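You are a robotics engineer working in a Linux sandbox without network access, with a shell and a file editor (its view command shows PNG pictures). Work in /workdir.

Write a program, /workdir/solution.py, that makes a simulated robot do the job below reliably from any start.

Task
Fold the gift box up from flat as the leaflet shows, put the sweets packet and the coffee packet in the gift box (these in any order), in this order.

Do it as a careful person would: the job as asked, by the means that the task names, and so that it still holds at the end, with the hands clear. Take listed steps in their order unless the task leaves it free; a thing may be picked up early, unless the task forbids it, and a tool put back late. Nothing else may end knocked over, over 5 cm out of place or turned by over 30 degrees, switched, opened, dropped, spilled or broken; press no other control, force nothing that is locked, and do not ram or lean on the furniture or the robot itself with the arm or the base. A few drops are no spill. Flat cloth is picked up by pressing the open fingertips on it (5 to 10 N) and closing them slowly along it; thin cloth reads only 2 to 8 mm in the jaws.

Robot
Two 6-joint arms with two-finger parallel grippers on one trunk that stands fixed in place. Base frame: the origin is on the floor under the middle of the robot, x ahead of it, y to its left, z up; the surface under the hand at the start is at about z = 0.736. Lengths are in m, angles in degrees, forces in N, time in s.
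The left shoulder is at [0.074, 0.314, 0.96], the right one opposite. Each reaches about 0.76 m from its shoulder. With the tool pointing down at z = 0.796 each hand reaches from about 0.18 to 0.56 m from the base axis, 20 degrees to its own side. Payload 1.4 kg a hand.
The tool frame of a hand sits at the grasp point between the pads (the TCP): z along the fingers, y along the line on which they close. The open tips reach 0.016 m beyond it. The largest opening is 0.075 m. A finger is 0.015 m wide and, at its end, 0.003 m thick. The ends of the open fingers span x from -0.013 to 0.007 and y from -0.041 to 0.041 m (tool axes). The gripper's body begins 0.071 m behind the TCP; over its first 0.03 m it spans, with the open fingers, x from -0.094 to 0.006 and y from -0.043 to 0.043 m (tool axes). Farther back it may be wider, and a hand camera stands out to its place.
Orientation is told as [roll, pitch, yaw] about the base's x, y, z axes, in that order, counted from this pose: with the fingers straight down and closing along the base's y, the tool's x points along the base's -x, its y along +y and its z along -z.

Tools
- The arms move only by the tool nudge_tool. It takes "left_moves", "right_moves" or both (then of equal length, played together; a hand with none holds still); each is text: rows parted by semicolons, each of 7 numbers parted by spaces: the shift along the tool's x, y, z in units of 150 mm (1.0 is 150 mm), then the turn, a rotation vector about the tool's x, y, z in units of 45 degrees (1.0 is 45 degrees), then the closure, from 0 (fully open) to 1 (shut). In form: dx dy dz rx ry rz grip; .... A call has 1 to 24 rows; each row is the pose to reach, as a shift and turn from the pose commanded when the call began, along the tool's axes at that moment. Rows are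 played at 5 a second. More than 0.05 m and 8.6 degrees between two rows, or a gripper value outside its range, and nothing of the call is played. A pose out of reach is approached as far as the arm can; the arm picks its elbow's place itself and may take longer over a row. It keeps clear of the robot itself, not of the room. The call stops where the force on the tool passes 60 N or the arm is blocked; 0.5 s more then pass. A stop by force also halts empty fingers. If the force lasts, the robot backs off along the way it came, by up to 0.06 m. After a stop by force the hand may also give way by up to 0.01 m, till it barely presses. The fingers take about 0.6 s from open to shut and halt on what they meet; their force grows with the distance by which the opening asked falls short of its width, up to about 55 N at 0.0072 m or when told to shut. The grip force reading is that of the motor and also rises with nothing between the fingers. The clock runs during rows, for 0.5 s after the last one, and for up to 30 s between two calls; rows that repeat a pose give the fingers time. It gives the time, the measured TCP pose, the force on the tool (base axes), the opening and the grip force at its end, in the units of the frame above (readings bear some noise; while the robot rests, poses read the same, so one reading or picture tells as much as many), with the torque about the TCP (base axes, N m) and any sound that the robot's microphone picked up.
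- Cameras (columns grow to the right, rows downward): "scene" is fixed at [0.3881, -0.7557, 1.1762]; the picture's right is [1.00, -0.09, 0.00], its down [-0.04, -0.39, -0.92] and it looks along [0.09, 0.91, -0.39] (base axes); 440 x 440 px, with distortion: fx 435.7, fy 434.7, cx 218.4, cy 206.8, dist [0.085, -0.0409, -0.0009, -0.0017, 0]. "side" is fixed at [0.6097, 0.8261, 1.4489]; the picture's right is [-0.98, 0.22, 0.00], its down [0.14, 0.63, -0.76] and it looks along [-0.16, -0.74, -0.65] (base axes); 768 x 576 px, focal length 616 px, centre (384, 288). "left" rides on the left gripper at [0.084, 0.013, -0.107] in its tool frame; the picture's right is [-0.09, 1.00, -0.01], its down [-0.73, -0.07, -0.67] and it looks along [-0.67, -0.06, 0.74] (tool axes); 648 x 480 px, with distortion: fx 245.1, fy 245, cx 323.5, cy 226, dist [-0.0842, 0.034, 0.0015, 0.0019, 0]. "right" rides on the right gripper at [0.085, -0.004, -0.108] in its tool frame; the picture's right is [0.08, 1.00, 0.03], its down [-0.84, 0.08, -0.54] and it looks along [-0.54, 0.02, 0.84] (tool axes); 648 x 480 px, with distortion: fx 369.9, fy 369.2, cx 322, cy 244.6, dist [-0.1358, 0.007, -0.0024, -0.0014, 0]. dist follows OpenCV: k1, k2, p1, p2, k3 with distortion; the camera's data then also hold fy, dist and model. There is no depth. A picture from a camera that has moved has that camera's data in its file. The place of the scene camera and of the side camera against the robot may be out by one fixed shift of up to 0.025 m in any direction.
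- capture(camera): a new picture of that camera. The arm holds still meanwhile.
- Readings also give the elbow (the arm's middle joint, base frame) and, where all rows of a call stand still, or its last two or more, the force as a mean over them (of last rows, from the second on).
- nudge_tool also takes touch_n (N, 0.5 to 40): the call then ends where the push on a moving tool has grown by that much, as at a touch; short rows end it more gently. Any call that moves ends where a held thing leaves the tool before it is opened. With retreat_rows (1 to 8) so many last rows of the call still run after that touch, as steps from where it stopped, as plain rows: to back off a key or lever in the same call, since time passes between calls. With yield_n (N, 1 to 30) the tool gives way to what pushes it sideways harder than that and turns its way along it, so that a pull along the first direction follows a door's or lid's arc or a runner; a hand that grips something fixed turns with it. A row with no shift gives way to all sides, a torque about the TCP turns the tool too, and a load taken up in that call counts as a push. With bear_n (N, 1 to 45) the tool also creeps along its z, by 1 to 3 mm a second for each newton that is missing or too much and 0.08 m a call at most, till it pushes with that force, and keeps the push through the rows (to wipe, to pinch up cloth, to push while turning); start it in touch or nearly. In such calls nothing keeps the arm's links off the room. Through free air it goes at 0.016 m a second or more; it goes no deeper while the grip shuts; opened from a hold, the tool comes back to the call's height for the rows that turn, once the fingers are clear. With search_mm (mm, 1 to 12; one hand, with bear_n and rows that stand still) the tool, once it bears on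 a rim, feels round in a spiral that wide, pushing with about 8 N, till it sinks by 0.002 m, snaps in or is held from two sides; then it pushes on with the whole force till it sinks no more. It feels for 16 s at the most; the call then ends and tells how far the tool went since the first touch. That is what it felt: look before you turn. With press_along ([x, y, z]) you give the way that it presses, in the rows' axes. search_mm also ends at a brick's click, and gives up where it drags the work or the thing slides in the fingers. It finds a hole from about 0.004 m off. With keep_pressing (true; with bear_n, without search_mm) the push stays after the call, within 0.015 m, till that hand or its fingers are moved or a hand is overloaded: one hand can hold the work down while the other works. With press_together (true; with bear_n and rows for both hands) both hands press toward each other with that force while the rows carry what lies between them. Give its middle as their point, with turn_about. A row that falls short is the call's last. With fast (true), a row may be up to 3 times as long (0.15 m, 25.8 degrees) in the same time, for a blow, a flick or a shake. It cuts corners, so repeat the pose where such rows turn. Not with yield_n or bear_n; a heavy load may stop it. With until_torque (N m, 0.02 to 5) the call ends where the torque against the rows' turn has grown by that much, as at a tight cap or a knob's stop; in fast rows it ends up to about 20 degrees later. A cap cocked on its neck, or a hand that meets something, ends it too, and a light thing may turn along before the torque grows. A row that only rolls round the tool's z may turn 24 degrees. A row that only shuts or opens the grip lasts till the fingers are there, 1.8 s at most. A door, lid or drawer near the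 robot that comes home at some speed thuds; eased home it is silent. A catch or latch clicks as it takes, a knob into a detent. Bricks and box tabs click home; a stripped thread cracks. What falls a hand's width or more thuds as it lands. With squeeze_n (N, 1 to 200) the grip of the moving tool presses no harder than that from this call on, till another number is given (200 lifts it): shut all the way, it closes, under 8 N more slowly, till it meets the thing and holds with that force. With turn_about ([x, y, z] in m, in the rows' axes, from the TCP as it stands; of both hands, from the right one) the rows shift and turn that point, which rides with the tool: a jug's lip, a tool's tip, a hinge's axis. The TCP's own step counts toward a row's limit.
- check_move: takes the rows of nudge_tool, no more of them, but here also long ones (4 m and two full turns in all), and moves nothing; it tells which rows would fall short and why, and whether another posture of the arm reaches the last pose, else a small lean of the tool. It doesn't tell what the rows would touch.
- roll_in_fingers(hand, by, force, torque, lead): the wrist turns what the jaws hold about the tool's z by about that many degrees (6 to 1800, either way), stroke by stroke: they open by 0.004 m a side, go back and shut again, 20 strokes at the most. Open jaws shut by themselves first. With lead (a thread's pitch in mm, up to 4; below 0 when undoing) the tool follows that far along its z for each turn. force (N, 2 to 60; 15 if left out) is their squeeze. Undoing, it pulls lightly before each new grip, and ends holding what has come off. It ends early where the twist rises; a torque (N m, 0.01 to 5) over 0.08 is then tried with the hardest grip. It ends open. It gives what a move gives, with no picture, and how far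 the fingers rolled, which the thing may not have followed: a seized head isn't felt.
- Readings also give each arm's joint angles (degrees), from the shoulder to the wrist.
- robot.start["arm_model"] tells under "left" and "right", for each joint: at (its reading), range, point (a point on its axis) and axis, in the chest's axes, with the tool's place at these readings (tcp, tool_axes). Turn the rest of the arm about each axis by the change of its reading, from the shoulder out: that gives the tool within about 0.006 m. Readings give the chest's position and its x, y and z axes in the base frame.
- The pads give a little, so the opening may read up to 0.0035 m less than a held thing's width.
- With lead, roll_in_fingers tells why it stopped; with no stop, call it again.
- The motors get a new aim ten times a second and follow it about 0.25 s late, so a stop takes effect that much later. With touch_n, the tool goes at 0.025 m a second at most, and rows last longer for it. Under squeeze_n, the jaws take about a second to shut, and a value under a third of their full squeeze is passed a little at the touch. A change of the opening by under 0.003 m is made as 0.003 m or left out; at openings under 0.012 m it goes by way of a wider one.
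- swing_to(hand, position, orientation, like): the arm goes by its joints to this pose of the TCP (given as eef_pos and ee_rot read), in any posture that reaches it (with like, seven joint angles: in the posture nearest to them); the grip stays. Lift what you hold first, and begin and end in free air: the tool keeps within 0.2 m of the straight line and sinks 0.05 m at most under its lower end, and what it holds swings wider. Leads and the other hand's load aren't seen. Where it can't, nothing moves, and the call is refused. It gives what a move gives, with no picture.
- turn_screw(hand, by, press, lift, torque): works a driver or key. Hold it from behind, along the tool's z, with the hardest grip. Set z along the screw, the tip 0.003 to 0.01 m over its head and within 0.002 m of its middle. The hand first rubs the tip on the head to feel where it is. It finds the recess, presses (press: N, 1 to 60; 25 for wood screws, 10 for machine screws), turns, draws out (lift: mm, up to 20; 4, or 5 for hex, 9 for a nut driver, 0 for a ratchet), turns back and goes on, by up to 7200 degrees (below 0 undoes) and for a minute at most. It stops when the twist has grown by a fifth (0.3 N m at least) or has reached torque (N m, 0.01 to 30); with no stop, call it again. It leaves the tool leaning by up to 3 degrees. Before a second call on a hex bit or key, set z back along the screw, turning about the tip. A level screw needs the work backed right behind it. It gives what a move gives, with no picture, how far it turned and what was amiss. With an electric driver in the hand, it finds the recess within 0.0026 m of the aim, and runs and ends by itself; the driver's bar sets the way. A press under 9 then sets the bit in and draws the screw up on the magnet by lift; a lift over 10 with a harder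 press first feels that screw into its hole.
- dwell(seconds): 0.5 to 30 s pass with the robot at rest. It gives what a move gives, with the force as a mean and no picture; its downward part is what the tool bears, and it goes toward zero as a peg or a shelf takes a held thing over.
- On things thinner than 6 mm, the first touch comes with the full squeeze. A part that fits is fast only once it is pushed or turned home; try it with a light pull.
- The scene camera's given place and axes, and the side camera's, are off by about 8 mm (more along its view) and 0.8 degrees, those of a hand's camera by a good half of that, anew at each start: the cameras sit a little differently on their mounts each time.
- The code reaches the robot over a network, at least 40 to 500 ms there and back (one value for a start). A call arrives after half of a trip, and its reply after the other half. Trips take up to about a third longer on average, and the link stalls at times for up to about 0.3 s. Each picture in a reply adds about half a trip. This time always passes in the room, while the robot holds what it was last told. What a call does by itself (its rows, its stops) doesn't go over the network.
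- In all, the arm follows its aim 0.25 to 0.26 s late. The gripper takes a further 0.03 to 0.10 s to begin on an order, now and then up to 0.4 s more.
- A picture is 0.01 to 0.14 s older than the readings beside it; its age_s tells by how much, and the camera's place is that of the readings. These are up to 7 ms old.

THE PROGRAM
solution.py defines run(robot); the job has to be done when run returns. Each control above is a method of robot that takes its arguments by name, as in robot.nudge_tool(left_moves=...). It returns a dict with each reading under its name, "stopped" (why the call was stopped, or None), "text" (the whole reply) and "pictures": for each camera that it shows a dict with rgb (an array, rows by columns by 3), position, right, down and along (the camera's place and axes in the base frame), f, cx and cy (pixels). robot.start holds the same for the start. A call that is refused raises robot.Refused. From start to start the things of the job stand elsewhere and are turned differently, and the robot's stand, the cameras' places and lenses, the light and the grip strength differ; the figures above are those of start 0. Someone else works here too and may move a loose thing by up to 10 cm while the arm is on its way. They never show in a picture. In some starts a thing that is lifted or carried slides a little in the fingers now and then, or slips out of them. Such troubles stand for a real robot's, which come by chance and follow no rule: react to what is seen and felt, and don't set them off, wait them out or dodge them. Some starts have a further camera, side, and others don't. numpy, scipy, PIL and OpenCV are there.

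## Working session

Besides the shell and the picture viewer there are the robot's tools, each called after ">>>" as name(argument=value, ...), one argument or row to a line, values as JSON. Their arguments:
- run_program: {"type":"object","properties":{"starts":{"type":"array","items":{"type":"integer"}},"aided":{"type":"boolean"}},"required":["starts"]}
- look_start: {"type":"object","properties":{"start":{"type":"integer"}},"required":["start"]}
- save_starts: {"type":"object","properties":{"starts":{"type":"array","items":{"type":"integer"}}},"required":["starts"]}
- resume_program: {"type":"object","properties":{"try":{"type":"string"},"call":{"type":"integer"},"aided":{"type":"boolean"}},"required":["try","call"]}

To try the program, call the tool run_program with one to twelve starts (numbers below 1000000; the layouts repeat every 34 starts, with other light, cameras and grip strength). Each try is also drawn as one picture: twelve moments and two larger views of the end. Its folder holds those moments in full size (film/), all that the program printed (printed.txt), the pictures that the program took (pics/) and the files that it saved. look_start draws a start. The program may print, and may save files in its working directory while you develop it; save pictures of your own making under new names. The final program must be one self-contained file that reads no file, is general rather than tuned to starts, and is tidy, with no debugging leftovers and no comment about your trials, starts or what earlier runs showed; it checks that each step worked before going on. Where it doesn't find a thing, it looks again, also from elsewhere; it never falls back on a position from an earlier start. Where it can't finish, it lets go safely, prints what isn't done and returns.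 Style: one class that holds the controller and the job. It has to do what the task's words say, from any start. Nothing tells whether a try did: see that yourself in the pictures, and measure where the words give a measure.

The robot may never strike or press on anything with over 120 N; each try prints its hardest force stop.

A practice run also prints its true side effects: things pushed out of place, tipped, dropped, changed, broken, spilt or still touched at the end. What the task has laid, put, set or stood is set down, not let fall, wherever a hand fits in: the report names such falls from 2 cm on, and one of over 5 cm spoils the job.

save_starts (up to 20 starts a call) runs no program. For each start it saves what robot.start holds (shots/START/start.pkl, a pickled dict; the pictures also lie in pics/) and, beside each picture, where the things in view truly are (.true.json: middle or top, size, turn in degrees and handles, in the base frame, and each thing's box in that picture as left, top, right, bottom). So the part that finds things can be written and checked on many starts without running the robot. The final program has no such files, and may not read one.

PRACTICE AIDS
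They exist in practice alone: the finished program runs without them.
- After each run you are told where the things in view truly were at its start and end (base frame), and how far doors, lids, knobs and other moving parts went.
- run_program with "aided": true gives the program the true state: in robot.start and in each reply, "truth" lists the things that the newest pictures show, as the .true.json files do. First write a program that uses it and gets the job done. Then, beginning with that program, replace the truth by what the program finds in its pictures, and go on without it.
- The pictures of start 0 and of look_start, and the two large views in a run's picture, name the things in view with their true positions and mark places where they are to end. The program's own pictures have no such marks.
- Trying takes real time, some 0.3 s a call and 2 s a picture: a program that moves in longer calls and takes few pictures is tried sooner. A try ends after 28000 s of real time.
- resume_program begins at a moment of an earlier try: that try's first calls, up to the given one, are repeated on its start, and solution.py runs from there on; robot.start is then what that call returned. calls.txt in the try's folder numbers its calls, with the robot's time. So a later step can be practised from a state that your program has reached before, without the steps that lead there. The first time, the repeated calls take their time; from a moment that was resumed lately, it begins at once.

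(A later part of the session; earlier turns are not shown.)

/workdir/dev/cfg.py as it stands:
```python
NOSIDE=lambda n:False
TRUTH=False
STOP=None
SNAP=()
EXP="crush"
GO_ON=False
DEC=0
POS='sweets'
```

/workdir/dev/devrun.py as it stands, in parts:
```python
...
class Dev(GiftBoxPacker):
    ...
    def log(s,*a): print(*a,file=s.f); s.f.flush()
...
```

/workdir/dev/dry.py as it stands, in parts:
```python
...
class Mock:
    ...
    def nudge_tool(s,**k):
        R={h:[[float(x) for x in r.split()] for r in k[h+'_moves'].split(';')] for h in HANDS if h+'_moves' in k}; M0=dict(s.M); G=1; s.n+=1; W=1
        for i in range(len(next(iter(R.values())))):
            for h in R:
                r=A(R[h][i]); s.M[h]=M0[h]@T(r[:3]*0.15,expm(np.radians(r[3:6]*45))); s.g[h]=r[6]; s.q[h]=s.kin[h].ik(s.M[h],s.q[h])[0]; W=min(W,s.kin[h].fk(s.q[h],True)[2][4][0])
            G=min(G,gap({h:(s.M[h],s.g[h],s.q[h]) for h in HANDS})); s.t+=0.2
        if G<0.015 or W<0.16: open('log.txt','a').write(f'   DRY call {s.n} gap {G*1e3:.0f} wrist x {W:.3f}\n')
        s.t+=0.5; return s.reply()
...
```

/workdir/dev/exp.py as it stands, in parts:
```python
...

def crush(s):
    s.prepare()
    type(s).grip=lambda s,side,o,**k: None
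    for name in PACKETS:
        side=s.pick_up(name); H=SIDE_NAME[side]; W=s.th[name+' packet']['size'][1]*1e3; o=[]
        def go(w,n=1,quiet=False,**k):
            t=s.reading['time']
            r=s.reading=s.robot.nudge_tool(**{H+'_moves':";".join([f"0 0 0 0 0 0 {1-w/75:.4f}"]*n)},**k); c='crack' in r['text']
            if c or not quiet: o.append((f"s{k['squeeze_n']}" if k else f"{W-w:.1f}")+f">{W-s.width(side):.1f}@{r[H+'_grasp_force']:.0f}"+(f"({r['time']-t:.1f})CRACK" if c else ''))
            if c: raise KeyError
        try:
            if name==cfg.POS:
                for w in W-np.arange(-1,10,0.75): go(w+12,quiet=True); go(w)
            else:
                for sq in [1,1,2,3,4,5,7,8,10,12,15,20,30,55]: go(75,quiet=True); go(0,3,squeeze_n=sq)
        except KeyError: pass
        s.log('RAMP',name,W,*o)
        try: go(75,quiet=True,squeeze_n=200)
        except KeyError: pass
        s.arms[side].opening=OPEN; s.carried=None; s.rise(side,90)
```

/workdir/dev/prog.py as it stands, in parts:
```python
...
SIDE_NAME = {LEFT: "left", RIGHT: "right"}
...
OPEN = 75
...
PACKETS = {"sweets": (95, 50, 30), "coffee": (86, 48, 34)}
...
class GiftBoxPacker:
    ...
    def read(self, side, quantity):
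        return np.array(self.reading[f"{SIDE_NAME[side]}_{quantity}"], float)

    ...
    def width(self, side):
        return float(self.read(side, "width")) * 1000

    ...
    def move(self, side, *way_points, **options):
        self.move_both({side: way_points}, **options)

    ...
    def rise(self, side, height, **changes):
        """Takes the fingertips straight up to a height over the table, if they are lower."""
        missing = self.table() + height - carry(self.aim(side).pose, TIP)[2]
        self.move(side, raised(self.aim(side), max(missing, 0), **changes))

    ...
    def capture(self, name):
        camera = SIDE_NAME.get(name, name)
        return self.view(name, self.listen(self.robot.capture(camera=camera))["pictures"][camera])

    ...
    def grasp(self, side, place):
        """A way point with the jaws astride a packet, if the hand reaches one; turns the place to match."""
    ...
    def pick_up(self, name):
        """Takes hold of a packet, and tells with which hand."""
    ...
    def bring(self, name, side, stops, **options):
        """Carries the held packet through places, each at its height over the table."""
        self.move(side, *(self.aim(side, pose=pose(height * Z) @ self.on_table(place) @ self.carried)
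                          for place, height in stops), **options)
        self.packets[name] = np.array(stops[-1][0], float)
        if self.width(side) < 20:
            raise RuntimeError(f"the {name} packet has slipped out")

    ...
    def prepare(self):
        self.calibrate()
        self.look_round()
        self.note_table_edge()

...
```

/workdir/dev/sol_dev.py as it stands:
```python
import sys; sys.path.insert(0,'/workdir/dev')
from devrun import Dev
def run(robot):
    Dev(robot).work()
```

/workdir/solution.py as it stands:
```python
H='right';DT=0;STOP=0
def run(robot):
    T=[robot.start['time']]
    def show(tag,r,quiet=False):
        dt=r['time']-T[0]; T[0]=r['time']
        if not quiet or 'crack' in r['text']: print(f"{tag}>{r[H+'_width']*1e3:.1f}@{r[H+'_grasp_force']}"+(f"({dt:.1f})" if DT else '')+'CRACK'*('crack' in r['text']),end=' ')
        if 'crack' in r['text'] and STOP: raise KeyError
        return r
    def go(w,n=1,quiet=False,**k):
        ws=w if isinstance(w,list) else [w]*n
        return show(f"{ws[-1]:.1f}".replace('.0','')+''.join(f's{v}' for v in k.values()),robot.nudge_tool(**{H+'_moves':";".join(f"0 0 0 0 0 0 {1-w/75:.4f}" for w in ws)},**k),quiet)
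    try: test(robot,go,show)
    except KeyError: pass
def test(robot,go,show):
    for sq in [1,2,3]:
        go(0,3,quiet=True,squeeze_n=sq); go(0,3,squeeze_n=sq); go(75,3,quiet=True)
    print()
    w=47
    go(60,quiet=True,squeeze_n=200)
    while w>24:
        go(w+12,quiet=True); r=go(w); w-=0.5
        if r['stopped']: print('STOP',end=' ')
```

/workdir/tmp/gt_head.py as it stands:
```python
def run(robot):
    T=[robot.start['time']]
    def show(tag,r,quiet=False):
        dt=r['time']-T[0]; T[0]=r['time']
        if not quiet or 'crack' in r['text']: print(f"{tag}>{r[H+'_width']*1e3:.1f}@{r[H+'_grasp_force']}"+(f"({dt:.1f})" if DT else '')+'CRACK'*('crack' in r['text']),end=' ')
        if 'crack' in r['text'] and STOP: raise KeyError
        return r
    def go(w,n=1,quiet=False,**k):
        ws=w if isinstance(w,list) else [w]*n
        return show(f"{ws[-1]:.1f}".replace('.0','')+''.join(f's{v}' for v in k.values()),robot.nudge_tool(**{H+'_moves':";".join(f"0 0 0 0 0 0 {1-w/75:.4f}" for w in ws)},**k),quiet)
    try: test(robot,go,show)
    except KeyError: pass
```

>>> resume_program(
  try="091_start97",
  call=394,
)

```text
start 97: the program ran to its end; ended at 853 s after 102 calls; force stops 0; side effects: gift sweets broken; gift coffee broken; picture: runs/105_start97/film.png
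truly, at the start (base frame, m): gift box middle [0.439, -0.029, 0.739], turned -73.0 degrees; sweets packet middle [0.351, 0.266, 0.753], turned 11.0 degrees; gift box inside top [0.443, -0.028, 0.74], turned -73.0 degrees; coffee packet middle [0.348, -0.41, 0.755], turned -43.0 degrees; gift box right front ear middle [0.389, -0.186, 0.739], turned to 0.0 degrees (shut 90.0, open 0.0); gift box right outer wall middle [0.48, -0.16, 0.739], turned to 0.0 degrees (shut 90.0, open 0.0); gift box front wall middle [0.348, -0.058, 0.739], turned to 0.0 degrees (shut 90.0, open 0.0); gift box right wall top middle [0.49, -0.191, 0.739], turned to 0.0 degrees (shut 90.0, open 0.0); gift box right inner wall middle [0.499, -0.222, 0.739], turned to 0.0 degrees (shut 90.0, open 0.0); gift box left front ear middle [0.309, 0.071, 0.739], turned to 0.0 degrees (shut 90.0, open 0.0); gift box left wall top middle [0.388, 0.133, 0.739], turned to 0.0 degrees (shut 90.0, open 0.0); gift box left outer wall middle [0.398, 0.102, 0.739], turned to 0.0 degrees (shut 90.0, open 0.0); gift box left inner wall middle [0.379, 0.163, 0.739], turned to 0.0 degrees (shut 90.0, open 0.0); gift box right back ear middle [0.569, -0.129, 0.739], turned to 0.0 degrees (shut 90.0, open 0.0); gift box back wall middle [0.53, -0.001, 0.739], turned to 0.0 degrees (shut 90.0, open 0.0); gift box left back ear middle [0.489, 0.128, 0.739], turned to 0.0 degrees (shut 90.0, open 0.0)
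truly, at the end (base frame, m): gift box middle [0.405, 0.005, 0.739], turned -89.0 degrees; sweets packet middle [0.398, 0.051, 0.756], turned 1.0 degrees; gift box inside top [0.409, 0.005, 0.74], turned -89.0 degrees; coffee packet middle [0.351, -0.407, 0.755], turned -44.0 degrees; gift box left wall top middle [0.404, 0.111, 0.797], turned to 94.7 degrees (shut 90.0, open 0.0); gift box left outer wall middle [0.404, 0.114, 0.768], turned to 89.5 degrees (shut 90.0, open 0.0); gift box right wall top middle [0.406, -0.1, 0.797], turned to 85.1 degrees (shut 90.0, open 0.0); gift box right inner wall middle [0.406, -0.096, 0.769], turned to 94.2 degrees (shut 90.0, open 0.0); leaflet middle [0.679, -0.265, 0.87], turned -109.0 degrees; gift box front wall middle [0.338, 0.005, 0.768], turned to 89.4 degrees (shut 90.0, open 0.0); gift box back wall middle [0.472, 0.006, 0.768], turned to 89.4 degrees (shut 90.0, open 0.0)
truly, parts that move: gift box right front ear turns from 90 (shut) to 0 (open) degrees: 0 at the start, 0 to 0 on the way, 0 at the end; gift box right outer wall turns from 90 (shut) to 0 (open) degrees: 0 at the start, 0 to 0 on the way, 0 at the end; gift box front wall turns from 90 (shut) to 0 (open) degrees: 0 at the start, 0 to 89.4 on the way, 89.4 at the end; gift box right wall top turns from 90 (shut) to 0 (open) degrees: 0 at the start, 0 to 85.1 on the way, 85.1 at the end; gift box right inner wall turns from 90 (shut) to 0 (open) degrees: 0 at the start, 0 to 94.2 on the way, 94.2 at the end; gift box left front ear turns from 90 (shut) to 0 (open) degrees: 0 at the start, 0 to 0 on the way, 0 at the end; gift box left wall top turns from 90 (shut) to 0 (open) degrees: 0 at the start, 0 to 94.7 on the way, 94.7 at the end; gift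 box left outer wall turns from 90 (shut) to 0 (open) degrees: 0 at the start, 0 to 89.5 on the way, 89.5 at the end
0s1>44.5@5.1 0s2>45.1@2.3 0s3>42.2@5.7 
47>47.0@0.1 46.5>47.0@0.0 46>46.0@0.0 45.5>46.0@0.1 45>44.9@0.0 44.5>44.1@0.0 44>44.1@0.0 43.5>44.1@0.0 43>42.8@0.2CRACK 42.5>42.8@0.1 42>41.8@0.0 41.5>41.8@0.2 41>40.7@0.0 40.5>40.7@0.1 40>39.9@0.0 39.5>39.9@0.0 39>38.9@0.0 38.5>38.9@0.0 38>37.8@0.0 37.5>37.8@0.0 37>36.7@0.1 36.5>37.0@0.3 36>36.1@2.2 35.5>35.9@3.7 35>35.7@4.3 34.5>34.7@9.7 34>34.9@6.4 33.5>33.6@2.2 STOP 33>33.2@4.1 32.5>33.2@4.8 32>31.5@0.0 STOP 31.5>31.5@0.0 31>30.7@0.0 30.5>30.7@0.1 30>29.6@0.0 29.5>29.6@0.0 29>28.6@0.1 28.5>28.6@0.1 28>27.5@0.5 27.5>27.5@0.1 27>27.1@1.9 26.5>26.7@3.9 26>26.7@5.0 25.5>21.8@33.4 STOP 25>25.0@0.0 24.5>25.0@0.0
```

```bash
cd /workdir && (echo "H='right';DT=0;STOP=1"; cat tmp/gt_head.py; cat <<'EOF'
def test(robot,go,show):
    for back,ws in [(3.1,[47,46.5,46,45.5,45,44.5,44]*3),(6.1,[47,46.5,46,45.5,45,44.5,44]*3),(3.1,[43.7]*4+[43.4]*4+[43.1]*4+[42.8]*4+[42.5]*4)]:
        print('\n',back,end=': ')
        for w in ws:
            go(w+back+8,quiet=True,squeeze_n=200); go(w+back,2,quiet=True); go(w,2,quiet=True,squeeze_n=1); go(w)
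EOF
) > solution.py
```

```text
(no output)
```

>>> resume_program(
  try="091_start97",
  call=394,
)

```text
start 97: the program ran to its end; ended at 1028 s after 248 calls; force stops 0; side effects: gift sweets broken; gift coffee is still touched; picture: runs/106_start97/film.png
truly, at the start (base frame, m): gift box middle [0.439, -0.029, 0.739], turned -73.0 degrees; sweets packet middle [0.351, 0.266, 0.753], turned 11.0 degrees; gift box inside top [0.443, -0.028, 0.74], turned -73.0 degrees; coffee packet middle [0.348, -0.41, 0.755], turned -43.0 degrees; gift box right front ear middle [0.389, -0.186, 0.739], turned to 0.0 degrees (shut 90.0, open 0.0); gift box right outer wall middle [0.48, -0.16, 0.739], turned to 0.0 degrees (shut 90.0, open 0.0); gift box front wall middle [0.348, -0.058, 0.739], turned to 0.0 degrees (shut 90.0, open 0.0); gift box right wall top middle [0.49, -0.191, 0.739], turned to 0.0 degrees (shut 90.0, open 0.0); gift box right inner wall middle [0.499, -0.222, 0.739], turned to 0.0 degrees (shut 90.0, open 0.0); gift box left front ear middle [0.309, 0.071, 0.739], turned to 0.0 degrees (shut 90.0, open 0.0); gift box left wall top middle [0.388, 0.133, 0.739], turned to 0.0 degrees (shut 90.0, open 0.0); gift box left outer wall middle [0.398, 0.102, 0.739], turned to 0.0 degrees (shut 90.0, open 0.0); gift box left inner wall middle [0.379, 0.163, 0.739], turned to 0.0 degrees (shut 90.0, open 0.0); gift box right back ear middle [0.569, -0.129, 0.739], turned to 0.0 degrees (shut 90.0, open 0.0); gift box back wall middle [0.53, -0.001, 0.739], turned to 0.0 degrees (shut 90.0, open 0.0); gift box left back ear middle [0.489, 0.128, 0.739], turned to 0.0 degrees (shut 90.0, open 0.0)
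truly, at the end (base frame, m): gift box middle [0.405, 0.005, 0.739], turned -89.0 degrees; sweets packet middle [0.398, 0.051, 0.756], turned 1.0 degrees; gift box inside top [0.409, 0.005, 0.74], turned -89.0 degrees; coffee packet middle [0.35, -0.408, 0.755], turned -44.0 degrees; gift box left wall top middle [0.404, 0.111, 0.797], turned to 94.7 degrees (shut 90.0, open 0.0); gift box left outer wall middle [0.404, 0.114, 0.768], turned to 89.5 degrees (shut 90.0, open 0.0); gift box right wall top middle [0.406, -0.1, 0.797], turned to 85.1 degrees (shut 90.0, open 0.0); gift box right inner wall middle [0.406, -0.096, 0.769], turned to 94.2 degrees (shut 90.0, open 0.0); leaflet middle [0.679, -0.265, 0.87], turned -109.0 degrees; gift box front wall middle [0.338, 0.005, 0.768], turned to 89.4 degrees (shut 90.0, open 0.0); gift box back wall middle [0.472, 0.006, 0.768], turned to 89.4 degrees (shut 90.0, open 0.0)
truly, parts that move: gift box right front ear turns from 90 (shut) to 0 (open) degrees: 0 at the start, 0 to 0 on the way, 0 at the end; gift box right outer wall turns from 90 (shut) to 0 (open) degrees: 0 at the start, 0 to 0 on the way, 0 at the end; gift box front wall turns from 90 (shut) to 0 (open) degrees: 0 at the start, 0 to 89.4 on the way, 89.4 at the end; gift box right wall top turns from 90 (shut) to 0 (open) degrees: 0 at the start, 0 to 85.1 on the way, 85.1 at the end; gift box right inner wall turns from 90 (shut) to 0 (open) degrees: 0 at the start, 0 to 94.2 on the way, 94.2 at the end; gift box left front ear turns from 90 (shut) to 0 (open) degrees: 0 at the start, 0 to 0 on the way, 0 at the end; gift box left wall top turns from 90 (shut) to 0 (open) degrees: 0 at the start, 0 to 94.7 on the way, 94.7 at the end; gift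 box left outer wall turns from 90 (shut) to 0 (open) degrees: 0 at the start, 0 to 89.5 on the way, 89.5 at the end

 3.1: 47>47.7@0.1 46.5>46.6@0.0 46>46.6@0.0 45.5>45.8@1.3 45>45.4@3.2 44.5>44.3@5.0 44>44.1@4.9 47>47.3@0.0 46.5>46.2@0.1 46>46.2@0.0 45.5>44.7@2.5 45>44.9@1.5 44.5>45.1@0.8 44>44.7@3.0 47>46.6@0.1 46.5>46.6@0.0 46>45.8@0.0 45.5>45.8@0.0 45>44.3@4.1 44.5>44.7@1.9 44>43.7@5.4 
 6.1: 47>46.6@0.0 46.5>46.6@0.0 46>44.7@0.9 45.5>46.0@0.1 45>44.9@0.9 44.5>43.0@6.0 44>43.7@3.2 47>46.6@0.0 46.5>46.6@0.0 46>45.6@0.0 45.5>45.6@0.0 45>44.5@0.1 44.5>44.5@0.0 44>44.5@0.1 47>46.6@0.0 46.5>46.6@0.1 46>46.6@0.1 45.5>44.5@0.0 45>45.6@0.1 44.5>44.5@0.0 44>44.5@0.0 
 3.1: 43.7>43.9@1.6 43.7>43.5@3.9 43.7>43.9@1.8 43.7>43.5@3.3 43.4>43.9@1.9 43.4>44.1@0.8 43.4>43.5@2.4 43.4>43.9@1.7 43.1>43.5@3.3 43.1>43.3@4.1 43.1>43.7@2.3 43.1>43.9@1.0 42.8>43.5@3.2 42.8>42.4@5.4 42.8>43.0@3.1 42.8>43.3@1.4 42.5>42.8@3.8 42.5>42.6@4.4 42.5>43.0@2.3 42.5>42.8@3.9
```

```bash
cd /workdir
python3 - <<'EOF'
t=open('dev/exp.py').read()
t=t[:t.index('def crush')]+'''def crush(s):
    s.prepare()
    type(s).grip=lambda s,side,o,**k: None
    for name in PACKETS:
        side=s.pick_up(name); H=SIDE_NAME[side]; W=s.th[name+' packet']['size'][1]*1e3; o=[]; z0=s.th[name+' packet']['centre'][2]
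        def go(w,n=2,**k):
            r=s.reading=s.robot.nudge_tool(**{H+'_moves':";".join([f"0 0 0 0 0 0 {1-w/75:.5f}"]*n)},**k); s.arms[side].opening=w
            if r['stopped']: o.append('STOP')
            if 'crack' in r['text']: o.append('CRACK'+st()); raise KeyError
        g=lambda:float(s.read(side,'grasp_force'))
        st=lambda:f"{W-s.width(side):.1f}@{g():.1f}"
        p=s.packets[name].copy()
        try:
            go(W+11); n=0
            for i in range(12):
                go(s.width(side)-3,squeeze_n=2); a=s.width(side)-3; go(a)
                o.append(f"{W-a:.1f}>"+st() if g()>0.4 else f"{W-s.width(side):.1f}")
                if g()>1:
                    n+=1
                    try:
                        s.bring(name,side,[(p,16),(p+(0,side*45,0),16),(p,16)]); s.robot.capture(camera=H); t=s.th[name+' packet']
                        o.append(f"[z{(t['centre'][2]-z0)*1e3:.0f} t{t['tilt']} {st()}]")
                        s.bring(name,side,[(p,-1)],step=5,hold=1)
                    except RuntimeError as e: o.append('ERR'); s.move(side,s.grasp(side,p))
                if n>=3: break
                go(a+5)
            for sq in [5,8,12,16,20,25,30,40]: go(75); o.append(f's{sq}'); go(0,3,squeeze_n=sq); o.append(st())
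        except KeyError: pass
        s.log('RAMP',name,W,*o)
        try: go(75,squeeze_n=200)
        except KeyError: pass
        s.arms[side].opening=OPEN; s.carried=None; s.rise(side,90)
'''
open('dev/exp.py','w').write(t)
EOF
cp dev/sol_dev.py solution.py
```

```text
(no output)
```

>>> run_program(
  starts=[99,22],
  aided=true,
)

```text
start 99: the program ran to its end; ended at 173 s after 122 calls; force stops 0; side effects: gift sweets broken; gift coffee broken; picture: runs/107_start99/film.png
truly, at the start (base frame, m): gift box middle [0.435, -0.21, 0.751], turned -27.0 degrees; sweets packet middle [0.596, 0.13, 0.765], turned 97.0 degrees; gift box inside top [0.437, -0.206, 0.753], turned -27.0 degrees; coffee packet middle [0.409, -0.509, 0.768], turned -1.0 degrees; gift box left front ear middle [0.272, -0.233, 0.751], turned to 0.0 degrees (shut 90.0, open 0.0); gift box front wall middle [0.392, -0.295, 0.751], turned to 0.0 degrees (shut 90.0, open 0.0); gift box right front ear middle [0.513, -0.354, 0.751], turned to 0.0 degrees (shut 90.0, open 0.0); gift box left outer wall middle [0.312, -0.148, 0.751], turned to 0.0 degrees (shut 90.0, open 0.0)
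truly, at the end (base frame, m): gift box middle [0.435, -0.21, 0.751], turned -27.0 degrees; sweets packet middle [0.469, 0.165, 0.765], turned 97.0 degrees; gift box inside top [0.437, -0.206, 0.753], turned -27.0 degrees; coffee packet middle [0.409, -0.525, 0.768], turned 1.0 degrees; gift box right front ear middle [0.513, -0.354, 0.751], turned to 0.0 degrees (shut 90.0, open 0.0); gift box front wall middle [0.392, -0.295, 0.751], turned to 0.0 degrees (shut 90.0, open 0.0); gift box right outer wall middle [0.558, -0.271, 0.751], turned to 0.0 degrees (shut 90.0, open 0.0); gift box right wall top middle [0.587, -0.286, 0.751], turned to 0.0 degrees (shut 90.0, open 0.0); gift box right inner wall middle [0.615, -0.3, 0.751], turned to 0.0 degrees (shut 90.0, open 0.0); gift box left front ear middle [0.272, -0.233, 0.751], turned to 0.0 degrees (shut 90.0, open 0.0); gift box right back ear middle [0.598, -0.186, 0.751], turned to 0.0 degrees (shut 90.0, open 0.0); gift box left outer wall middle [0.312, -0.148, 0.751], turned to 0.0 degrees (shut 90.0, open 0.0); gift box back wall middle [0.478, -0.124, 0.751], turned to 0.0 degrees (shut 90.0, open 0.0); gift box left wall top middle [0.283, -0.133, 0.751], turned to 0.0 degrees (shut 90.0, open 0.0); gift box left inner wall middle [0.255, -0.119, 0.751], turned to 0.0 degrees (shut 90.0, open 0.0)
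truly, parts that move: gift box left front ear turns from 90 (shut) to 0 (open) degrees: 0 at the start, 0 to 0 on the way, 0 at the end; gift box front wall turns from 90 (shut) to 0 (open) degrees: 0 at the start, 0 to 0 on the way, 0 at the end; gift box right front ear turns from 90 (shut) to 0 (open) degrees: 0 at the start, 0 to 0 on the way, 0 at the end; gift box left outer wall turns from 90 (shut) to 0 (open) degrees: 0 at the start, 0 to 0 on the way, 0 at the end; gift box left back ear turns from 90 (shut) to 0 (open) degrees: 0 at the start, 0 to 0 on the way, 0 at the end; gift box left wall top turns from 90 (shut) to 0 (open) degrees: 0 at the start, 0 to 0 on the way, 0 at the end; gift box back wall turns from 90 (shut) to 0 (open) degrees: 0 at the start, 0 to 0 on the way, 0 at the end; gift box right outer wall turns from 90 (shut) to 0 (open) degrees: 0 at the start, 0 to 0 on the way, 0 at the end

start 22: the program ran to its end; ended at 222 s after 144 calls; force stops 0; side effects: none; picture: runs/107_start22/film.png
truly, at the start (base frame, m): gift box middle [0.367, -0.139, 0.747], turned -86.0 degrees; sweets packet middle [0.348, 0.305, 0.76], turned -14.0 degrees; gift box inside top [0.371, -0.139, 0.748], turned -86.0 degrees; coffee packet middle [0.245, -0.373, 0.762], turned -18.0 degrees; gift box right front ear middle [0.282, -0.28, 0.747], turned to 0.0 degrees (shut 90.0, open 0.0); gift box left front ear middle [0.263, -0.011, 0.747], turned to 0.0 degrees (shut 90.0, open 0.0); gift box right outer wall middle [0.376, -0.276, 0.747], turned to 0.0 degrees (shut 90.0, open 0.0); gift box left wall top middle [0.355, 0.031, 0.747], turned to 0.0 degrees (shut 90.0, open 0.0); gift box left inner wall middle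 [0.353, 0.062, 0.747], turned to 0.0 degrees (shut 90.0, open 0.0); gift box right wall top middle [0.378, -0.308, 0.747], turned to 0.0 degrees (shut 90.0, open 0.0); gift box left outer wall middle [0.357, -0.002, 0.747], turned to 0.0 degrees (shut 90.0, open 0.0); gift box front wall middle [0.271, -0.145, 0.747], turned to 0.0 degrees (shut 90.0, open 0.0); gift box right inner wall middle [0.38, -0.34, 0.747], turned to 0.0 degrees (shut 90.0, open 0.0); gift box right back ear middle [0.47, -0.267, 0.747], turned to 0.0 degrees (shut 90.0, open 0.0); gift box left back ear middle [0.452, 0.002, 0.747], turned to 0.0 degrees (shut 90.0, open 0.0); gift box back wall middle [0.462, -0.132, 0.747], turned to 0.0 degrees (shut 90.0, open 0.0)
truly, at the end (base frame, m): gift box middle [0.367, -0.139, 0.747], turned -86.0 degrees; sweets packet middle [0.346, 0.308, 0.76], turned -15.0 degrees; gift box inside top [0.371, -0.139, 0.748], turned -86.0 degrees; coffee packet middle [0.199, -0.464, 0.762], turned -18.0 degrees; gift box right front ear middle [0.282, -0.28, 0.747], turned to 0.0 degrees (shut 90.0, open 0.0); gift box right inner wall middle [0.38, -0.34, 0.747], turned to 0.0 degrees (shut 90.0, open 0.0); gift box right wall top middle [0.378, -0.308, 0.747], turned to 0.0 degrees (shut 90.0, open 0.0); gift box right outer wall middle [0.376, -0.276, 0.747], turned to 0.0 degrees (shut 90.0, open 0.0); gift box left inner wall middle [0.353, 0.062, 0.747], turned to 0.0 degrees (shut 90.0, open 0.0); gift box front wall middle [0.271, -0.145, 0.747], turned to 0.0 degrees (shut 90.0, open 0.0); gift box right back ear middle [0.47, -0.267, 0.747], turned to 0.0 degrees (shut 90.0, open 0.0); gift box left wall top middle [0.355, 0.031, 0.747],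 turned to 0.0 degrees (shut 90.0, open 0.0); gift box left outer wall middle [0.357, -0.002, 0.747], turned to 0.0 degrees (shut 90.0, open 0.0); gift box left back ear middle [0.452, 0.002, 0.747], turned to 0.0 degrees (shut 90.0, open 0.0); gift box left front ear middle [0.263, -0.011, 0.747], turned to 0.0 degrees (shut 90.0, open 0.0); gift box back wall middle [0.462, -0.132, 0.747], turned to 0.0 degrees (shut 90.0, open 0.0)
truly, parts that move: gift box right front ear turns from 90 (shut) to 0 (open) degrees: 0 at the start, 0 to 0 on the way, 0 at the end; gift box left front ear turns from 90 (shut) to 0 (open) degrees: 0 at the start, 0 to 0 on the way, 0 at the end; gift box right outer wall turns from 90 (shut) to 0 (open) degrees: 0 at the start, 0 to 0 on the way, 0 at the end; gift box left wall top turns from 90 (shut) to 0 (open) degrees: 0 at the start, 0 to 0 on the way, 0 at the end; gift box left inner wall turns from 90 (shut) to 0 (open) degrees: 0 at the start, 0 to 0 on the way, 0 at the end; gift box right wall top turns from 90 (shut) to 0 (open) degrees: 0 at the start, 0 to 0 on the way, 0 at the end; gift box left outer wall turns from 90 (shut) to 0 (open) degrees: 0 at the start, 0 to 0 on the way, 0 at the end; gift box front wall turns from 90 (shut) to 0 (open) degrees: 0 at the start, 0 to 0 on the way, 0 at the end
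```

```bash
cd /workdir && for d in runs/107_*; do echo $d; grep -v "^look\|^find\|^under\|^edge\|^cams\|lowered\|^time\|gripped\|heard: crack\|dragged" $d/log.txt | cut -c1-430 | head -12; done
```

```text
runs/107_start22
RAMP sweets 46.0 -3.9 -3.0 -2.0 -0.9>-0.4@1.8 [z17 t0 -0.4@1.5] -0.3>-0.1@4.5 [z18 t0 -0.1@4.2] 1.0>-0.1@5.3 [z18 t0 -0.1@4.9] s5 -0.1@5.7 s8 -0.1@6.0 s12 0.6@14.3 s16 0.6@14.8 s20 0.6@16.4 s25 0.9@25.8 s30 0.9@26.7 s40 0.9@32.3
   !! stopped in row 2 (right hand): the held thing left the tool; the commanded pose is now the measured one
RAMP coffee 49.0 -5.1 -4.1 -2.8 -0.9 0.2>0.4@3.1 [z17 t2 0.4@2.6] STOP 1.4>2.3@49.3 [z23 t1 2.3@49.0] 3.4>0.7@5.9 [z16 t0 0.7@5.6] s5 0.7@6.9 s8 0.7@7.0 s12 1.0@13.3 s16 1.0@9.2 s20 1.3@16.3 s25 1.6@26.2 s30 1.6@26.8 s40 1.6@32.5
runs/107_start99
   !! stopped in row 2 (left hand): the held thing left the tool; the commanded pose is now the measured one
RAMP sweets 50.0 -2.9 -2.9 -1.8 0.1>0.0@0.5 0.8>1.0@4.7 [z15 t0 1.0@4.8] STOP 3.0>3.9@7.4 [z29 t1 3.9@7.4] CRACK4.6@6.9
   !! stopped in row 2 (right hand): the held thing left the tool; the commanded pose is now the measured one
   !! stopped in row 2 (right hand): the held thing left the tool; the commanded pose is now the measured one
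RAMP coffee 50.0 -4.0 -1.8 -1.0>0.0@0.9 -0.3>0.3@2.6 [z7 t2 0.3@1.6] STOP 1.5>1.8@5.1 [z20 t2 1.8@4.4] STOP 3.3>3.6@5.6 [z18 t1 3.6@6.0] s5 3.9@6.2 s8 3.9@5.1 s12 CRACK7.5@7.7
```

```bash
cd /workdir && python3 - <<'EOF'
for n in (22,99):
    L=[l.split() for l in open(f'runs/107_start{n}/calls.txt') if l[0].isdigit()]
    o=[];t=0
    for l in L:
        o.append((f"[{l[0]}]" if l[3]=='capture' else f"{float(l[1])-t:.1f}")+(' '+' '.join(l[4:]) if l[4:] else '')); t=float(l[1])
    print(n,' '.join(o[75:125] if n==22 else o[45:]))
EOF
```

```text
22 2.6 1.4 2.5 1.3 1.6 3.0 4.3 1.9 [84] 2.3 2.2 2.1 [88] 2.3 2.4 2.1 [92] 2.3 1.0 1.7 1.2 1.4 1.2 1.1 1.2 1.2 1.1 1.4 1.2 1.2 1.4 1.1 1.2 1.6 1.2 1.1 1.8 [113] 1.9 1.4 1.1 2.1 1.8 [119] 2.0 1.3 1.2 1.2 1.8 [125]
99 [46] 2.2 0.9 1.7 1.1 1.3 1.1 1.1 1.1 1.1 1.1 1.3 1.1 1.1 1.1 1.1 1.1 1.5 1.1 1.0 1.8 [67] 1.7 1.1 1.2 1.7 1.8 [73] 1.8 1.3 1.1 1.1 1.3 1.5 3.1 4.1 1.9 [83] 2.1 0.9 1.7 1.1 1.3 1.1 1.1 1.3 1.1 1.1 1.3 1.1 1.1 1.1 1.1 1.1 1.7 [101] 1.8 1.3 1.1 1.5 1.9 [107] 1.9 1.1 1.1 1.9 1.7 [113] 1.8 1.3 3.1 1.3 3.1 1.3 3.5 1.3 1.5
```

```bash
cd /workdir && cat > tmp/gt3.py <<'EOF'
def run(robot):
    R=[robot.start]; sg=[1]
    w=lambda:R[0][H+'_width']*1e3
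    def go(a,mode='A',**k):
        row=f"0 0 0 0 0 0 {1-a/75:.5f}"; m={H+'_moves':row+';'+row if mode=='A' else row}
        if mode=='B': sg[0]*=-1; m[O+'_moves']=f"{0.025*sg[0]} 0 0 0 0 0 0"
        r=R[0]=robot.nudge_tool(**m,**k)
        return 'S'*bool(r['stopped'])+'CRACK'*('crack' in r['text'])
    for mode,sq,wide,ds in PLAN:
        o=[]
        for d in ds:
            f=go(W-d+wide,'C',squeeze_n=200 if wide>7 else sq)
            f+=go(W-d+3 if wide>7 else w()-3,'A'); a=w()-3
            e=go(a,mode,squeeze_n=sq); g=R[0][H+'_grasp_force']; e2=go(a,'A'); g2=R[0][H+'_grasp_force']
            o.append(f"{f.lower()}{W-a:.1f}>"+(f"{W-w():.1f}@" if FULL else "")+f"{g2:.0f}{e}"+(f"({g:.0f})" if abs(g-g2)>3 else '')+('+'+e2 if e2 else ''))
        print(mode,sq,wide,*o)
EOF
(echo "H='right';O='left';W=49;FULL=0;D=[0,1,2,3,1,2,0,1,2,1,2,1,2,1,2];PLAN=[('A',2,6,D),('B',2,6,D),('A',1,6,D),('A',1,12,D),('C',2,6,D),('B',6,6,D)]"; cat tmp/gt3.py) > solution.py
```

```text
(no output)
```

>>> resume_program(
  try="107_start22",
  call=97,
)

```text
start 22: the program ran to its end; ended at 589 s after 360 calls; force stops 0; side effects: gift coffee is still touched; picture: runs/108_start22/film.png
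truly, at the start (base frame, m): gift box middle [0.367, -0.139, 0.747], turned -86.0 degrees; sweets packet middle [0.348, 0.305, 0.76], turned -14.0 degrees; gift box inside top [0.371, -0.139, 0.748], turned -86.0 degrees; coffee packet middle [0.245, -0.373, 0.762], turned -18.0 degrees; gift box right front ear middle [0.282, -0.28, 0.747], turned to 0.0 degrees (shut 90.0, open 0.0); gift box left front ear middle [0.263, -0.011, 0.747], turned to 0.0 degrees (shut 90.0, open 0.0); gift box right outer wall middle [0.376, -0.276, 0.747], turned to 0.0 degrees (shut 90.0, open 0.0); gift box left wall top middle [0.355, 0.031, 0.747], turned to 0.0 degrees (shut 90.0, open 0.0); gift box left inner wall middle [0.353, 0.062, 0.747], turned to 0.0 degrees (shut 90.0, open 0.0); gift box right wall top middle [0.378, -0.308, 0.747], turned to 0.0 degrees (shut 90.0, open 0.0); gift box left outer wall middle [0.357, -0.002, 0.747], turned to 0.0 degrees (shut 90.0, open 0.0); gift box front wall middle [0.271, -0.145, 0.747], turned to 0.0 degrees (shut 90.0, open 0.0); gift box right inner wall middle [0.38, -0.34, 0.747], turned to 0.0 degrees (shut 90.0, open 0.0); gift box right back ear middle [0.47, -0.267, 0.747], turned to 0.0 degrees (shut 90.0, open 0.0); gift box left back ear middle [0.452, 0.002, 0.747], turned to 0.0 degrees (shut 90.0, open 0.0); gift box back wall middle [0.462, -0.132, 0.747], turned to 0.0 degrees (shut 90.0, open 0.0)
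truly, at the end (base frame, m): gift box middle [0.367, -0.139, 0.747], turned -86.0 degrees; sweets packet middle [0.346, 0.308, 0.76], turned -15.0 degrees; gift box inside top [0.371, -0.139, 0.748], turned -86.0 degrees; coffee packet middle [0.193, -0.457, 0.762], turned -19.0 degrees; gift box right front ear middle [0.282, -0.28, 0.747], turned to 0.0 degrees (shut 90.0, open 0.0); gift box right inner wall middle [0.38, -0.34, 0.747], turned to 0.0 degrees (shut 90.0, open 0.0); gift box right wall top middle [0.378, -0.308, 0.747], turned to 0.0 degrees (shut 90.0, open 0.0); gift box right outer wall middle [0.376, -0.276, 0.747], turned to 0.0 degrees (shut 90.0, open 0.0); gift box front wall middle [0.271, -0.145, 0.747], turned to 0.0 degrees (shut 90.0, open 0.0); gift box right back ear middle [0.47, -0.267, 0.747], turned to 0.0 degrees (shut 90.0, open 0.0); gift box left inner wall middle [0.353, 0.062, 0.747], turned to 0.0 degrees (shut 90.0, open 0.0); gift box left wall top middle [0.355, 0.031, 0.747], turned to 0.0 degrees (shut 90.0, open 0.0); gift box left outer wall middle [0.357, -0.002, 0.747], turned to 0.0 degrees (shut 90.0, open 0.0); gift box left back ear middle [0.452, 0.002, 0.747], turned to 0.0 degrees (shut 90.0, open 0.0); gift box back wall middle [0.462, -0.132, 0.747], turned to 0.0 degrees (shut 90.0, open 0.0); gift box left front ear middle [0.263, -0.011, 0.747], turned to 0.0 degrees (shut 90.0, open 0.0)
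truly, parts that move: gift box right front ear turns from 90 (shut) to 0 (open) degrees: 0 at the start, 0 to 0 on the way, 0 at the end; gift box left front ear turns from 90 (shut) to 0 (open) degrees: 0 at the start, 0 to 0 on the way, 0 at the end; gift box right outer wall turns from 90 (shut) to 0 (open) degrees: 0 at the start, 0 to 0 on the way, 0 at the end; gift box left wall top turns from 90 (shut) to 0 (open) degrees: 0 at the start, 0 to 0 on the way, 0 at the end; gift box left inner wall turns from 90 (shut) to 0 (open) degrees: 0 at the start, 0 to 0 on the way, 0 at the end; gift box right wall top turns from 90 (shut) to 0 (open) degrees: 0 at the start, 0 to 0 on the way, 0 at the end; gift box left outer wall turns from 90 (shut) to 0 (open) degrees: 0 at the start, 0 to 0 on the way, 0 at the end; gift box front wall turns from 90 (shut) to 0 (open) degrees: 0 at the start, 0 to 0 on the way, 0 at the end
A 2 6 2.1>6 1.4>6 1.4>5 2.7>6 0.8>2 2.4>6 -0.2>2 1.4>4 1.4>5 0.5>2S 2.4>6 0.8>2 2.4>6 1.8>6 2.7>6
B 2 6 -0.2>0 0.8>1 2.4>6(21) 2.7>6 1.8>6 1.4>6 0.5>2 1.4>4 1.4>6 1.4>6 1.4>6 1.4>6 2.7>6(20) 1.8>5(20) 2.7>5
A 1 6 -0.5>0 1.4>1S 2.4>6 2.7>6 0.5>2 2.4>5 -0.5>0 0.5>2 2.4>6 0.5>1 2.4>6 1.4>49S 2.1>5 0.5>2 2.4>5
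A 1 12 -0.5>0 0.5>5 1.4>49S 3.4>5 0.5>1 2.4>6 -0.5>0 0.5>2 2.4>6 0.5>2 2.4>5 0.5>2 2.4>5 0.5>2 2.4>6
C 2 6 -0.5>0 0.5>1 2.4>6(20) 2.7>6 0.8>6 1.4>6 -0.5>0 0.5>5 2.7>6 1.8>6 1.4>5 0.5>2 2.4>6 0.8>2 2.4>7
B 6 6 -0.2>0 0.8>6 2.7>6 2.7>10 1.8>7 1.8>5 0.5>1 2.4>8 1.8>7 0.8>6 1.4>6 1.4>6 1.4>5 1.4>51S 2.1>8
```

```bash
cd /workdir && python3 - <<'EOF'
t=open('tmp/gt3.py').read()
t=t.replace("for mode,sq,wide,ds in PLAN","for mode,sq,wide,more,ds in PLAN").replace("e=go(a,mode,squeeze_n=sq)","e=go(max(0,a-more),mode,squeeze_n=sq)").replace("e2=go(a,'A')","e2=go(max(0,a-more),'A')").replace("print(mode,sq,wide,*o)","print(mode,sq,wide,more,*(sorted(o) if not FULL else o))")
open('tmp/gt3.py','w').write(t)
EOF
(echo "H='right';O='left';W=49;FULL=0;D=[0,1,2,1,1.5,0.5,1,2,1,1.5,1,1.5,0.5,1.5,1,1.5];PLAN=[('B',1,6,99,D),('B',1,6,99,D),('B',3,6,99,D),('B',6,6,99,D),('B',1,6,0,D),('B',200,6,0,D)]"; cat tmp/gt3.py) > solution.py
```

```text
(no output)
```

>>> resume_program(
  try="107_start22",
  call=97,
)

```text
start 22: the program ran to its end; ended at 616 s after 384 calls; force stops 0; side effects: gift coffee is still touched; picture: runs/109_start22/film.png
truly, at the start (base frame, m): gift box middle [0.367, -0.139, 0.747], turned -86.0 degrees; sweets packet middle [0.348, 0.305, 0.76], turned -14.0 degrees; gift box inside top [0.371, -0.139, 0.748], turned -86.0 degrees; coffee packet middle [0.245, -0.373, 0.762], turned -18.0 degrees; gift box right front ear middle [0.282, -0.28, 0.747], turned to 0.0 degrees (shut 90.0, open 0.0); gift box left front ear middle [0.263, -0.011, 0.747], turned to 0.0 degrees (shut 90.0, open 0.0); gift box right outer wall middle [0.376, -0.276, 0.747], turned to 0.0 degrees (shut 90.0, open 0.0); gift box left wall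 top middle [0.355, 0.031, 0.747], turned to 0.0 degrees (shut 90.0, open 0.0); gift box left inner wall middle [0.353, 0.062, 0.747], turned to 0.0 degrees (shut 90.0, open 0.0); gift box right wall top middle [0.378, -0.308, 0.747], turned to 0.0 degrees (shut 90.0, open 0.0); gift box left outer wall middle [0.357, -0.002, 0.747], turned to 0.0 degrees (shut 90.0, open 0.0); gift box front wall middle [0.271, -0.145, 0.747], turned to 0.0 degrees (shut 90.0, open 0.0); gift box right inner wall middle [0.38, -0.34, 0.747], turned to 0.0 degrees (shut 90.0, open 0.0); gift box right back ear middle [0.47, -0.267, 0.747], turned to 0.0 degrees (shut 90.0, open 0.0); gift box left back ear middle [0.452, 0.002, 0.747], turned to 0.0 degrees (shut 90.0, open 0.0); gift box back wall middle [0.462, -0.132, 0.747], turned to 0.0 degrees (shut 90.0, open 0.0)
truly, at the end (base frame, m): gift box middle [0.367, -0.139, 0.747], turned -86.0 degrees; sweets packet middle [0.346, 0.308, 0.76], turned -15.0 degrees; gift box inside top [0.371, -0.139, 0.748], turned -86.0 degrees; coffee packet middle [0.193, -0.458, 0.762], turned -19.0 degrees; gift box right front ear middle [0.282, -0.28, 0.747], turned to 0.0 degrees (shut 90.0, open 0.0); gift box right inner wall middle [0.38, -0.34, 0.747], turned to 0.0 degrees (shut 90.0, open 0.0); gift box right wall top middle [0.378, -0.308, 0.747], turned to 0.0 degrees (shut 90.0, open 0.0); gift box right outer wall middle [0.376, -0.276, 0.747], turned to 0.0 degrees (shut 90.0, open 0.0); gift box front wall middle [0.271, -0.145, 0.747], turned to 0.0 degrees (shut 90.0, open 0.0); gift box right back ear middle [0.47, -0.267, 0.747], turned to 0.0 degrees (shut 90.0, open 0.0); gift box left inner wall middle [0.353, 0.062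, 0.747], turned to 0.0 degrees (shut 90.0, open 0.0); gift box left wall top middle [0.355, 0.031, 0.747], turned to 0.0 degrees (shut 90.0, open 0.0); gift box left outer wall middle [0.357, -0.002, 0.747], turned to 0.0 degrees (shut 90.0, open 0.0); gift box left back ear middle [0.452, 0.002, 0.747], turned to 0.0 degrees (shut 90.0, open 0.0); gift box back wall middle [0.462, -0.132, 0.747], turned to 0.0 degrees (shut 90.0, open 0.0); gift box left front ear middle [0.263, -0.011, 0.747], turned to 0.0 degrees (shut 90.0, open 0.0)
truly, parts that move: gift box right front ear turns from 90 (shut) to 0 (open) degrees: 0 at the start, 0 to 0 on the way, 0 at the end; gift box left front ear turns from 90 (shut) to 0 (open) degrees: 0 at the start, 0 to 0 on the way, 0 at the end; gift box right outer wall turns from 90 (shut) to 0 (open) degrees: 0 at the start, 0 to 0 on the way, 0 at the end; gift box left wall top turns from 90 (shut) to 0 (open) degrees: 0 at the start, 0 to 0 on the way, 0 at the end; gift box left inner wall turns from 90 (shut) to 0 (open) degrees: 0 at the start, 0 to 0 on the way, 0 at the end; gift box right wall top turns from 90 (shut) to 0 (open) degrees: 0 at the start, 0 to 0 on the way, 0 at the end; gift box left outer wall turns from 90 (shut) to 0 (open) degrees: 0 at the start, 0 to 0 on the way, 0 at the end; gift box front wall turns from 90 (shut) to 0 (open) degrees: 0 at the start, 0 to 0 on the way, 0 at the end
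B 1 6 99 0.5>1 0.5>1 0.5>2 0.5>2 1.4>4 1.4>4 1.4>5 1.4>5 1.4>5 1.4>6 1.4>6 1.4>6(20) 1.4>6(20) 2.1>5 2.4>5(21) 2.7>5
B 1 6 99 -0.5>1 0.5>1 0.5>2 0.5>2 0.5>2 0.5>5 1.4>4 1.4>4 1.4>4 1.4>5 1.4>5 1.4>5 1.4>6 1.4>6 1.4>6(19) 2.4>6
B 3 6 99 -0.5>6 0.5>7 0.5>7 0.8>2 0.8>7 0.8>7(20) 1.4>4 1.4>6 1.4>6 1.8>6 1.8>6 1.8>6 1.8>6 1.8>6 2.7>6 2.7>7(21)
B 6 6 99 0.5>7(21) 0.5>8 0.8>5 0.8>5 0.8>6 0.8>7 0.8>7 0.8>7 0.8>8(21) 1.4>10 1.8>6 1.8>6 1.8>6 2.7>6 2.7>6 2.7>7
B 1 6 0 -0.2>0 0.2>0 0.2>0 0.5>0 1.1>3 1.1>4 1.4>10(4)+S 1.4>4 1.4>48S 1.4>48S 1.4>49(19)+S 1.4>5 1.4>5 1.8>5 2.1>5 2.1>5(20)
B 200 6 0 -0.5>0 0.5>1 0.5>1 0.5>1 0.5>1 0.5>1 0.5>1 0.8>2 1.4>4 1.4>4 1.4>4 1.4>4 1.4>4 1.4>5 1.4>5 2.4>8
```

```bash
cd /workdir
(echo "H='right';O='left';W=45.9;FULL=0;D=[-1,0,0.5,1,0.5,0,1,0.5,1,0.5,1,1];E=[0,0.5,1,1.5,2,0.5,1,1.5,2,1,1.5,2];PLAN=[('B',200,6,0,D),('A',200,6,0,D),('C',200,6,0,D),('A',200,6,0,E),('B',200,6,0,E),('A',200,6,0,E),('A',200,6,0,[2,2.5,3,2,2.5,3,3.5,4,4.5,5,5.5])]"; cat tmp/gt3.py) > solution.py
```

```text
(no output)
```

>>> resume_program(
  try="091_start97",
  call=394,
)

```text
start 97: the program ran to its end; ended at 1135 s after 332 calls; force stops 0; side effects: gift sweets broken; gift coffee broken; picture: runs/110_start97/film.png
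truly, at the start (base frame, m): gift box middle [0.439, -0.029, 0.739], turned -73.0 degrees; sweets packet middle [0.351, 0.266, 0.753], turned 11.0 degrees; gift box inside top [0.443, -0.028, 0.74], turned -73.0 degrees; coffee packet middle [0.348, -0.41, 0.755], turned -43.0 degrees; gift box right front ear middle [0.389, -0.186, 0.739], turned to 0.0 degrees (shut 90.0, open 0.0); gift box right outer wall middle [0.48, -0.16, 0.739], turned to 0.0 degrees (shut 90.0, open 0.0); gift box front wall middle [0.348, -0.058, 0.739], turned to 0.0 degrees (shut 90.0, open 0.0); gift box right wall top middle [0.49, -0.191, 0.739], turned to 0.0 degrees (shut 90.0, open 0.0); gift box right inner wall middle [0.499, -0.222, 0.739], turned to 0.0 degrees (shut 90.0, open 0.0); gift box left front ear middle [0.309, 0.071, 0.739], turned to 0.0 degrees (shut 90.0, open 0.0); gift box left wall top middle [0.388, 0.133, 0.739], turned to 0.0 degrees (shut 90.0, open 0.0); gift box left outer wall middle [0.398, 0.102, 0.739], turned to 0.0 degrees (shut 90.0, open 0.0); gift box left inner wall middle [0.379, 0.163, 0.739], turned to 0.0 degrees (shut 90.0, open 0.0); gift box right back ear middle [0.569, -0.129, 0.739], turned to 0.0 degrees (shut 90.0, open 0.0); gift box back wall middle [0.53, -0.001, 0.739], turned to 0.0 degrees (shut 90.0, open 0.0); gift box left back ear middle [0.489, 0.128, 0.739], turned to 0.0 degrees (shut 90.0, open 0.0)
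truly, at the end (base frame, m): gift box middle [0.405, 0.005, 0.739], turned -89.0 degrees; sweets packet middle [0.398, 0.051, 0.756], turned 1.0 degrees; gift box inside top [0.409, 0.005, 0.74], turned -89.0 degrees; coffee packet middle [0.35, -0.407, 0.755], turned -44.0 degrees; gift box left wall top middle [0.404, 0.111, 0.797], turned to 94.7 degrees (shut 90.0, open 0.0); gift box left outer wall middle [0.404, 0.114, 0.768], turned to 89.5 degrees (shut 90.0, open 0.0); gift box right wall top middle [0.406, -0.1, 0.797], turned to 85.1 degrees (shut 90.0, open 0.0); gift box right inner wall middle [0.406, -0.096, 0.769], turned to 94.2 degrees (shut 90.0, open 0.0); leaflet middle [0.679, -0.265, 0.87], turned -109.0 degrees; gift box front wall middle [0.338, 0.005, 0.768], turned to 89.4 degrees (shut 90.0, open 0.0); gift box back wall middle [0.472, 0.006, 0.768], turned to 89.4 degrees (shut 90.0, open 0.0)
truly, parts that move: gift box right front ear turns from 90 (shut) to 0 (open) degrees: 0 at the start, 0 to 0 on the way, 0 at the end; gift box right outer wall turns from 90 (shut) to 0 (open) degrees: 0 at the start, 0 to 0 on the way, 0 at the end; gift box front wall turns from 90 (shut) to 0 (open) degrees: 0 at the start, 0 to 89.4 on the way, 89.4 at the end; gift box right wall top turns from 90 (shut) to 0 (open) degrees: 0 at the start, 0 to 85.1 on the way, 85.1 at the end; gift box right inner wall turns from 90 (shut) to 0 (open) degrees: 0 at the start, 0 to 94.2 on the way, 94.2 at the end; gift box left front ear turns from 90 (shut) to 0 (open) degrees: 0 at the start, 0 to 0 on the way, 0 at the end; gift box left wall top turns from 90 (shut) to 0 (open) degrees: 0 at the start, 0 to 94.7 on the way, 94.7 at the end; gift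 box left outer wall turns from 90 (shut) to 0 (open) degrees: 0 at the start, 0 to 89.5 on the way, 89.5 at the end
B 200 6 0 -0.7>0 0.0>0 0.4>0CRACK 0.8>0 0.8>0 0.8>0 0.8>0 0.8>0 0.8>0 0.8>0 0.8>0 0.8>0
A 200 6 0 -1.1>0 0.0>0 0.0>0 0.8>0 0.8>0 0.8>0 0.8>0 0.8>0 0.8>0 0.8>0 0.8>0 0.8>0
C 200 6 0 -1.1>0 0.0>0 0.0>0 0.8>0 0.8>0 0.8>0 0.8>0 0.8>0 0.8>0 0.8>0 0.8>0 0.8>0
A 200 6 0 0.0>0 0.8>0 0.8>0 0.8>0 0.8>0 0.8>0 1.9>0 1.9>0 1.9>0 1.9>0 1.9>0 1.9>0
B 200 6 0 0.0>0 0.8>0 0.8>0 0.8>0 0.8>0 0.8>0 1.9>0 1.9>0 1.9>0 1.9>0 1.9>0 1.9>0
A 200 6 0 0.0>0 0.8>0 0.8>0 0.8>0 0.8>0 0.8>0 1.9>0 1.9>0 1.9>0 1.9>0 1.9>0 1.9>0
A 200 6 0 1.9>0 1.9>0 2.9>0 2.9>0 2.9>0 2.9>0 4.0>0 4.0>0 4.8>0 4.8>0 5.9>0
```

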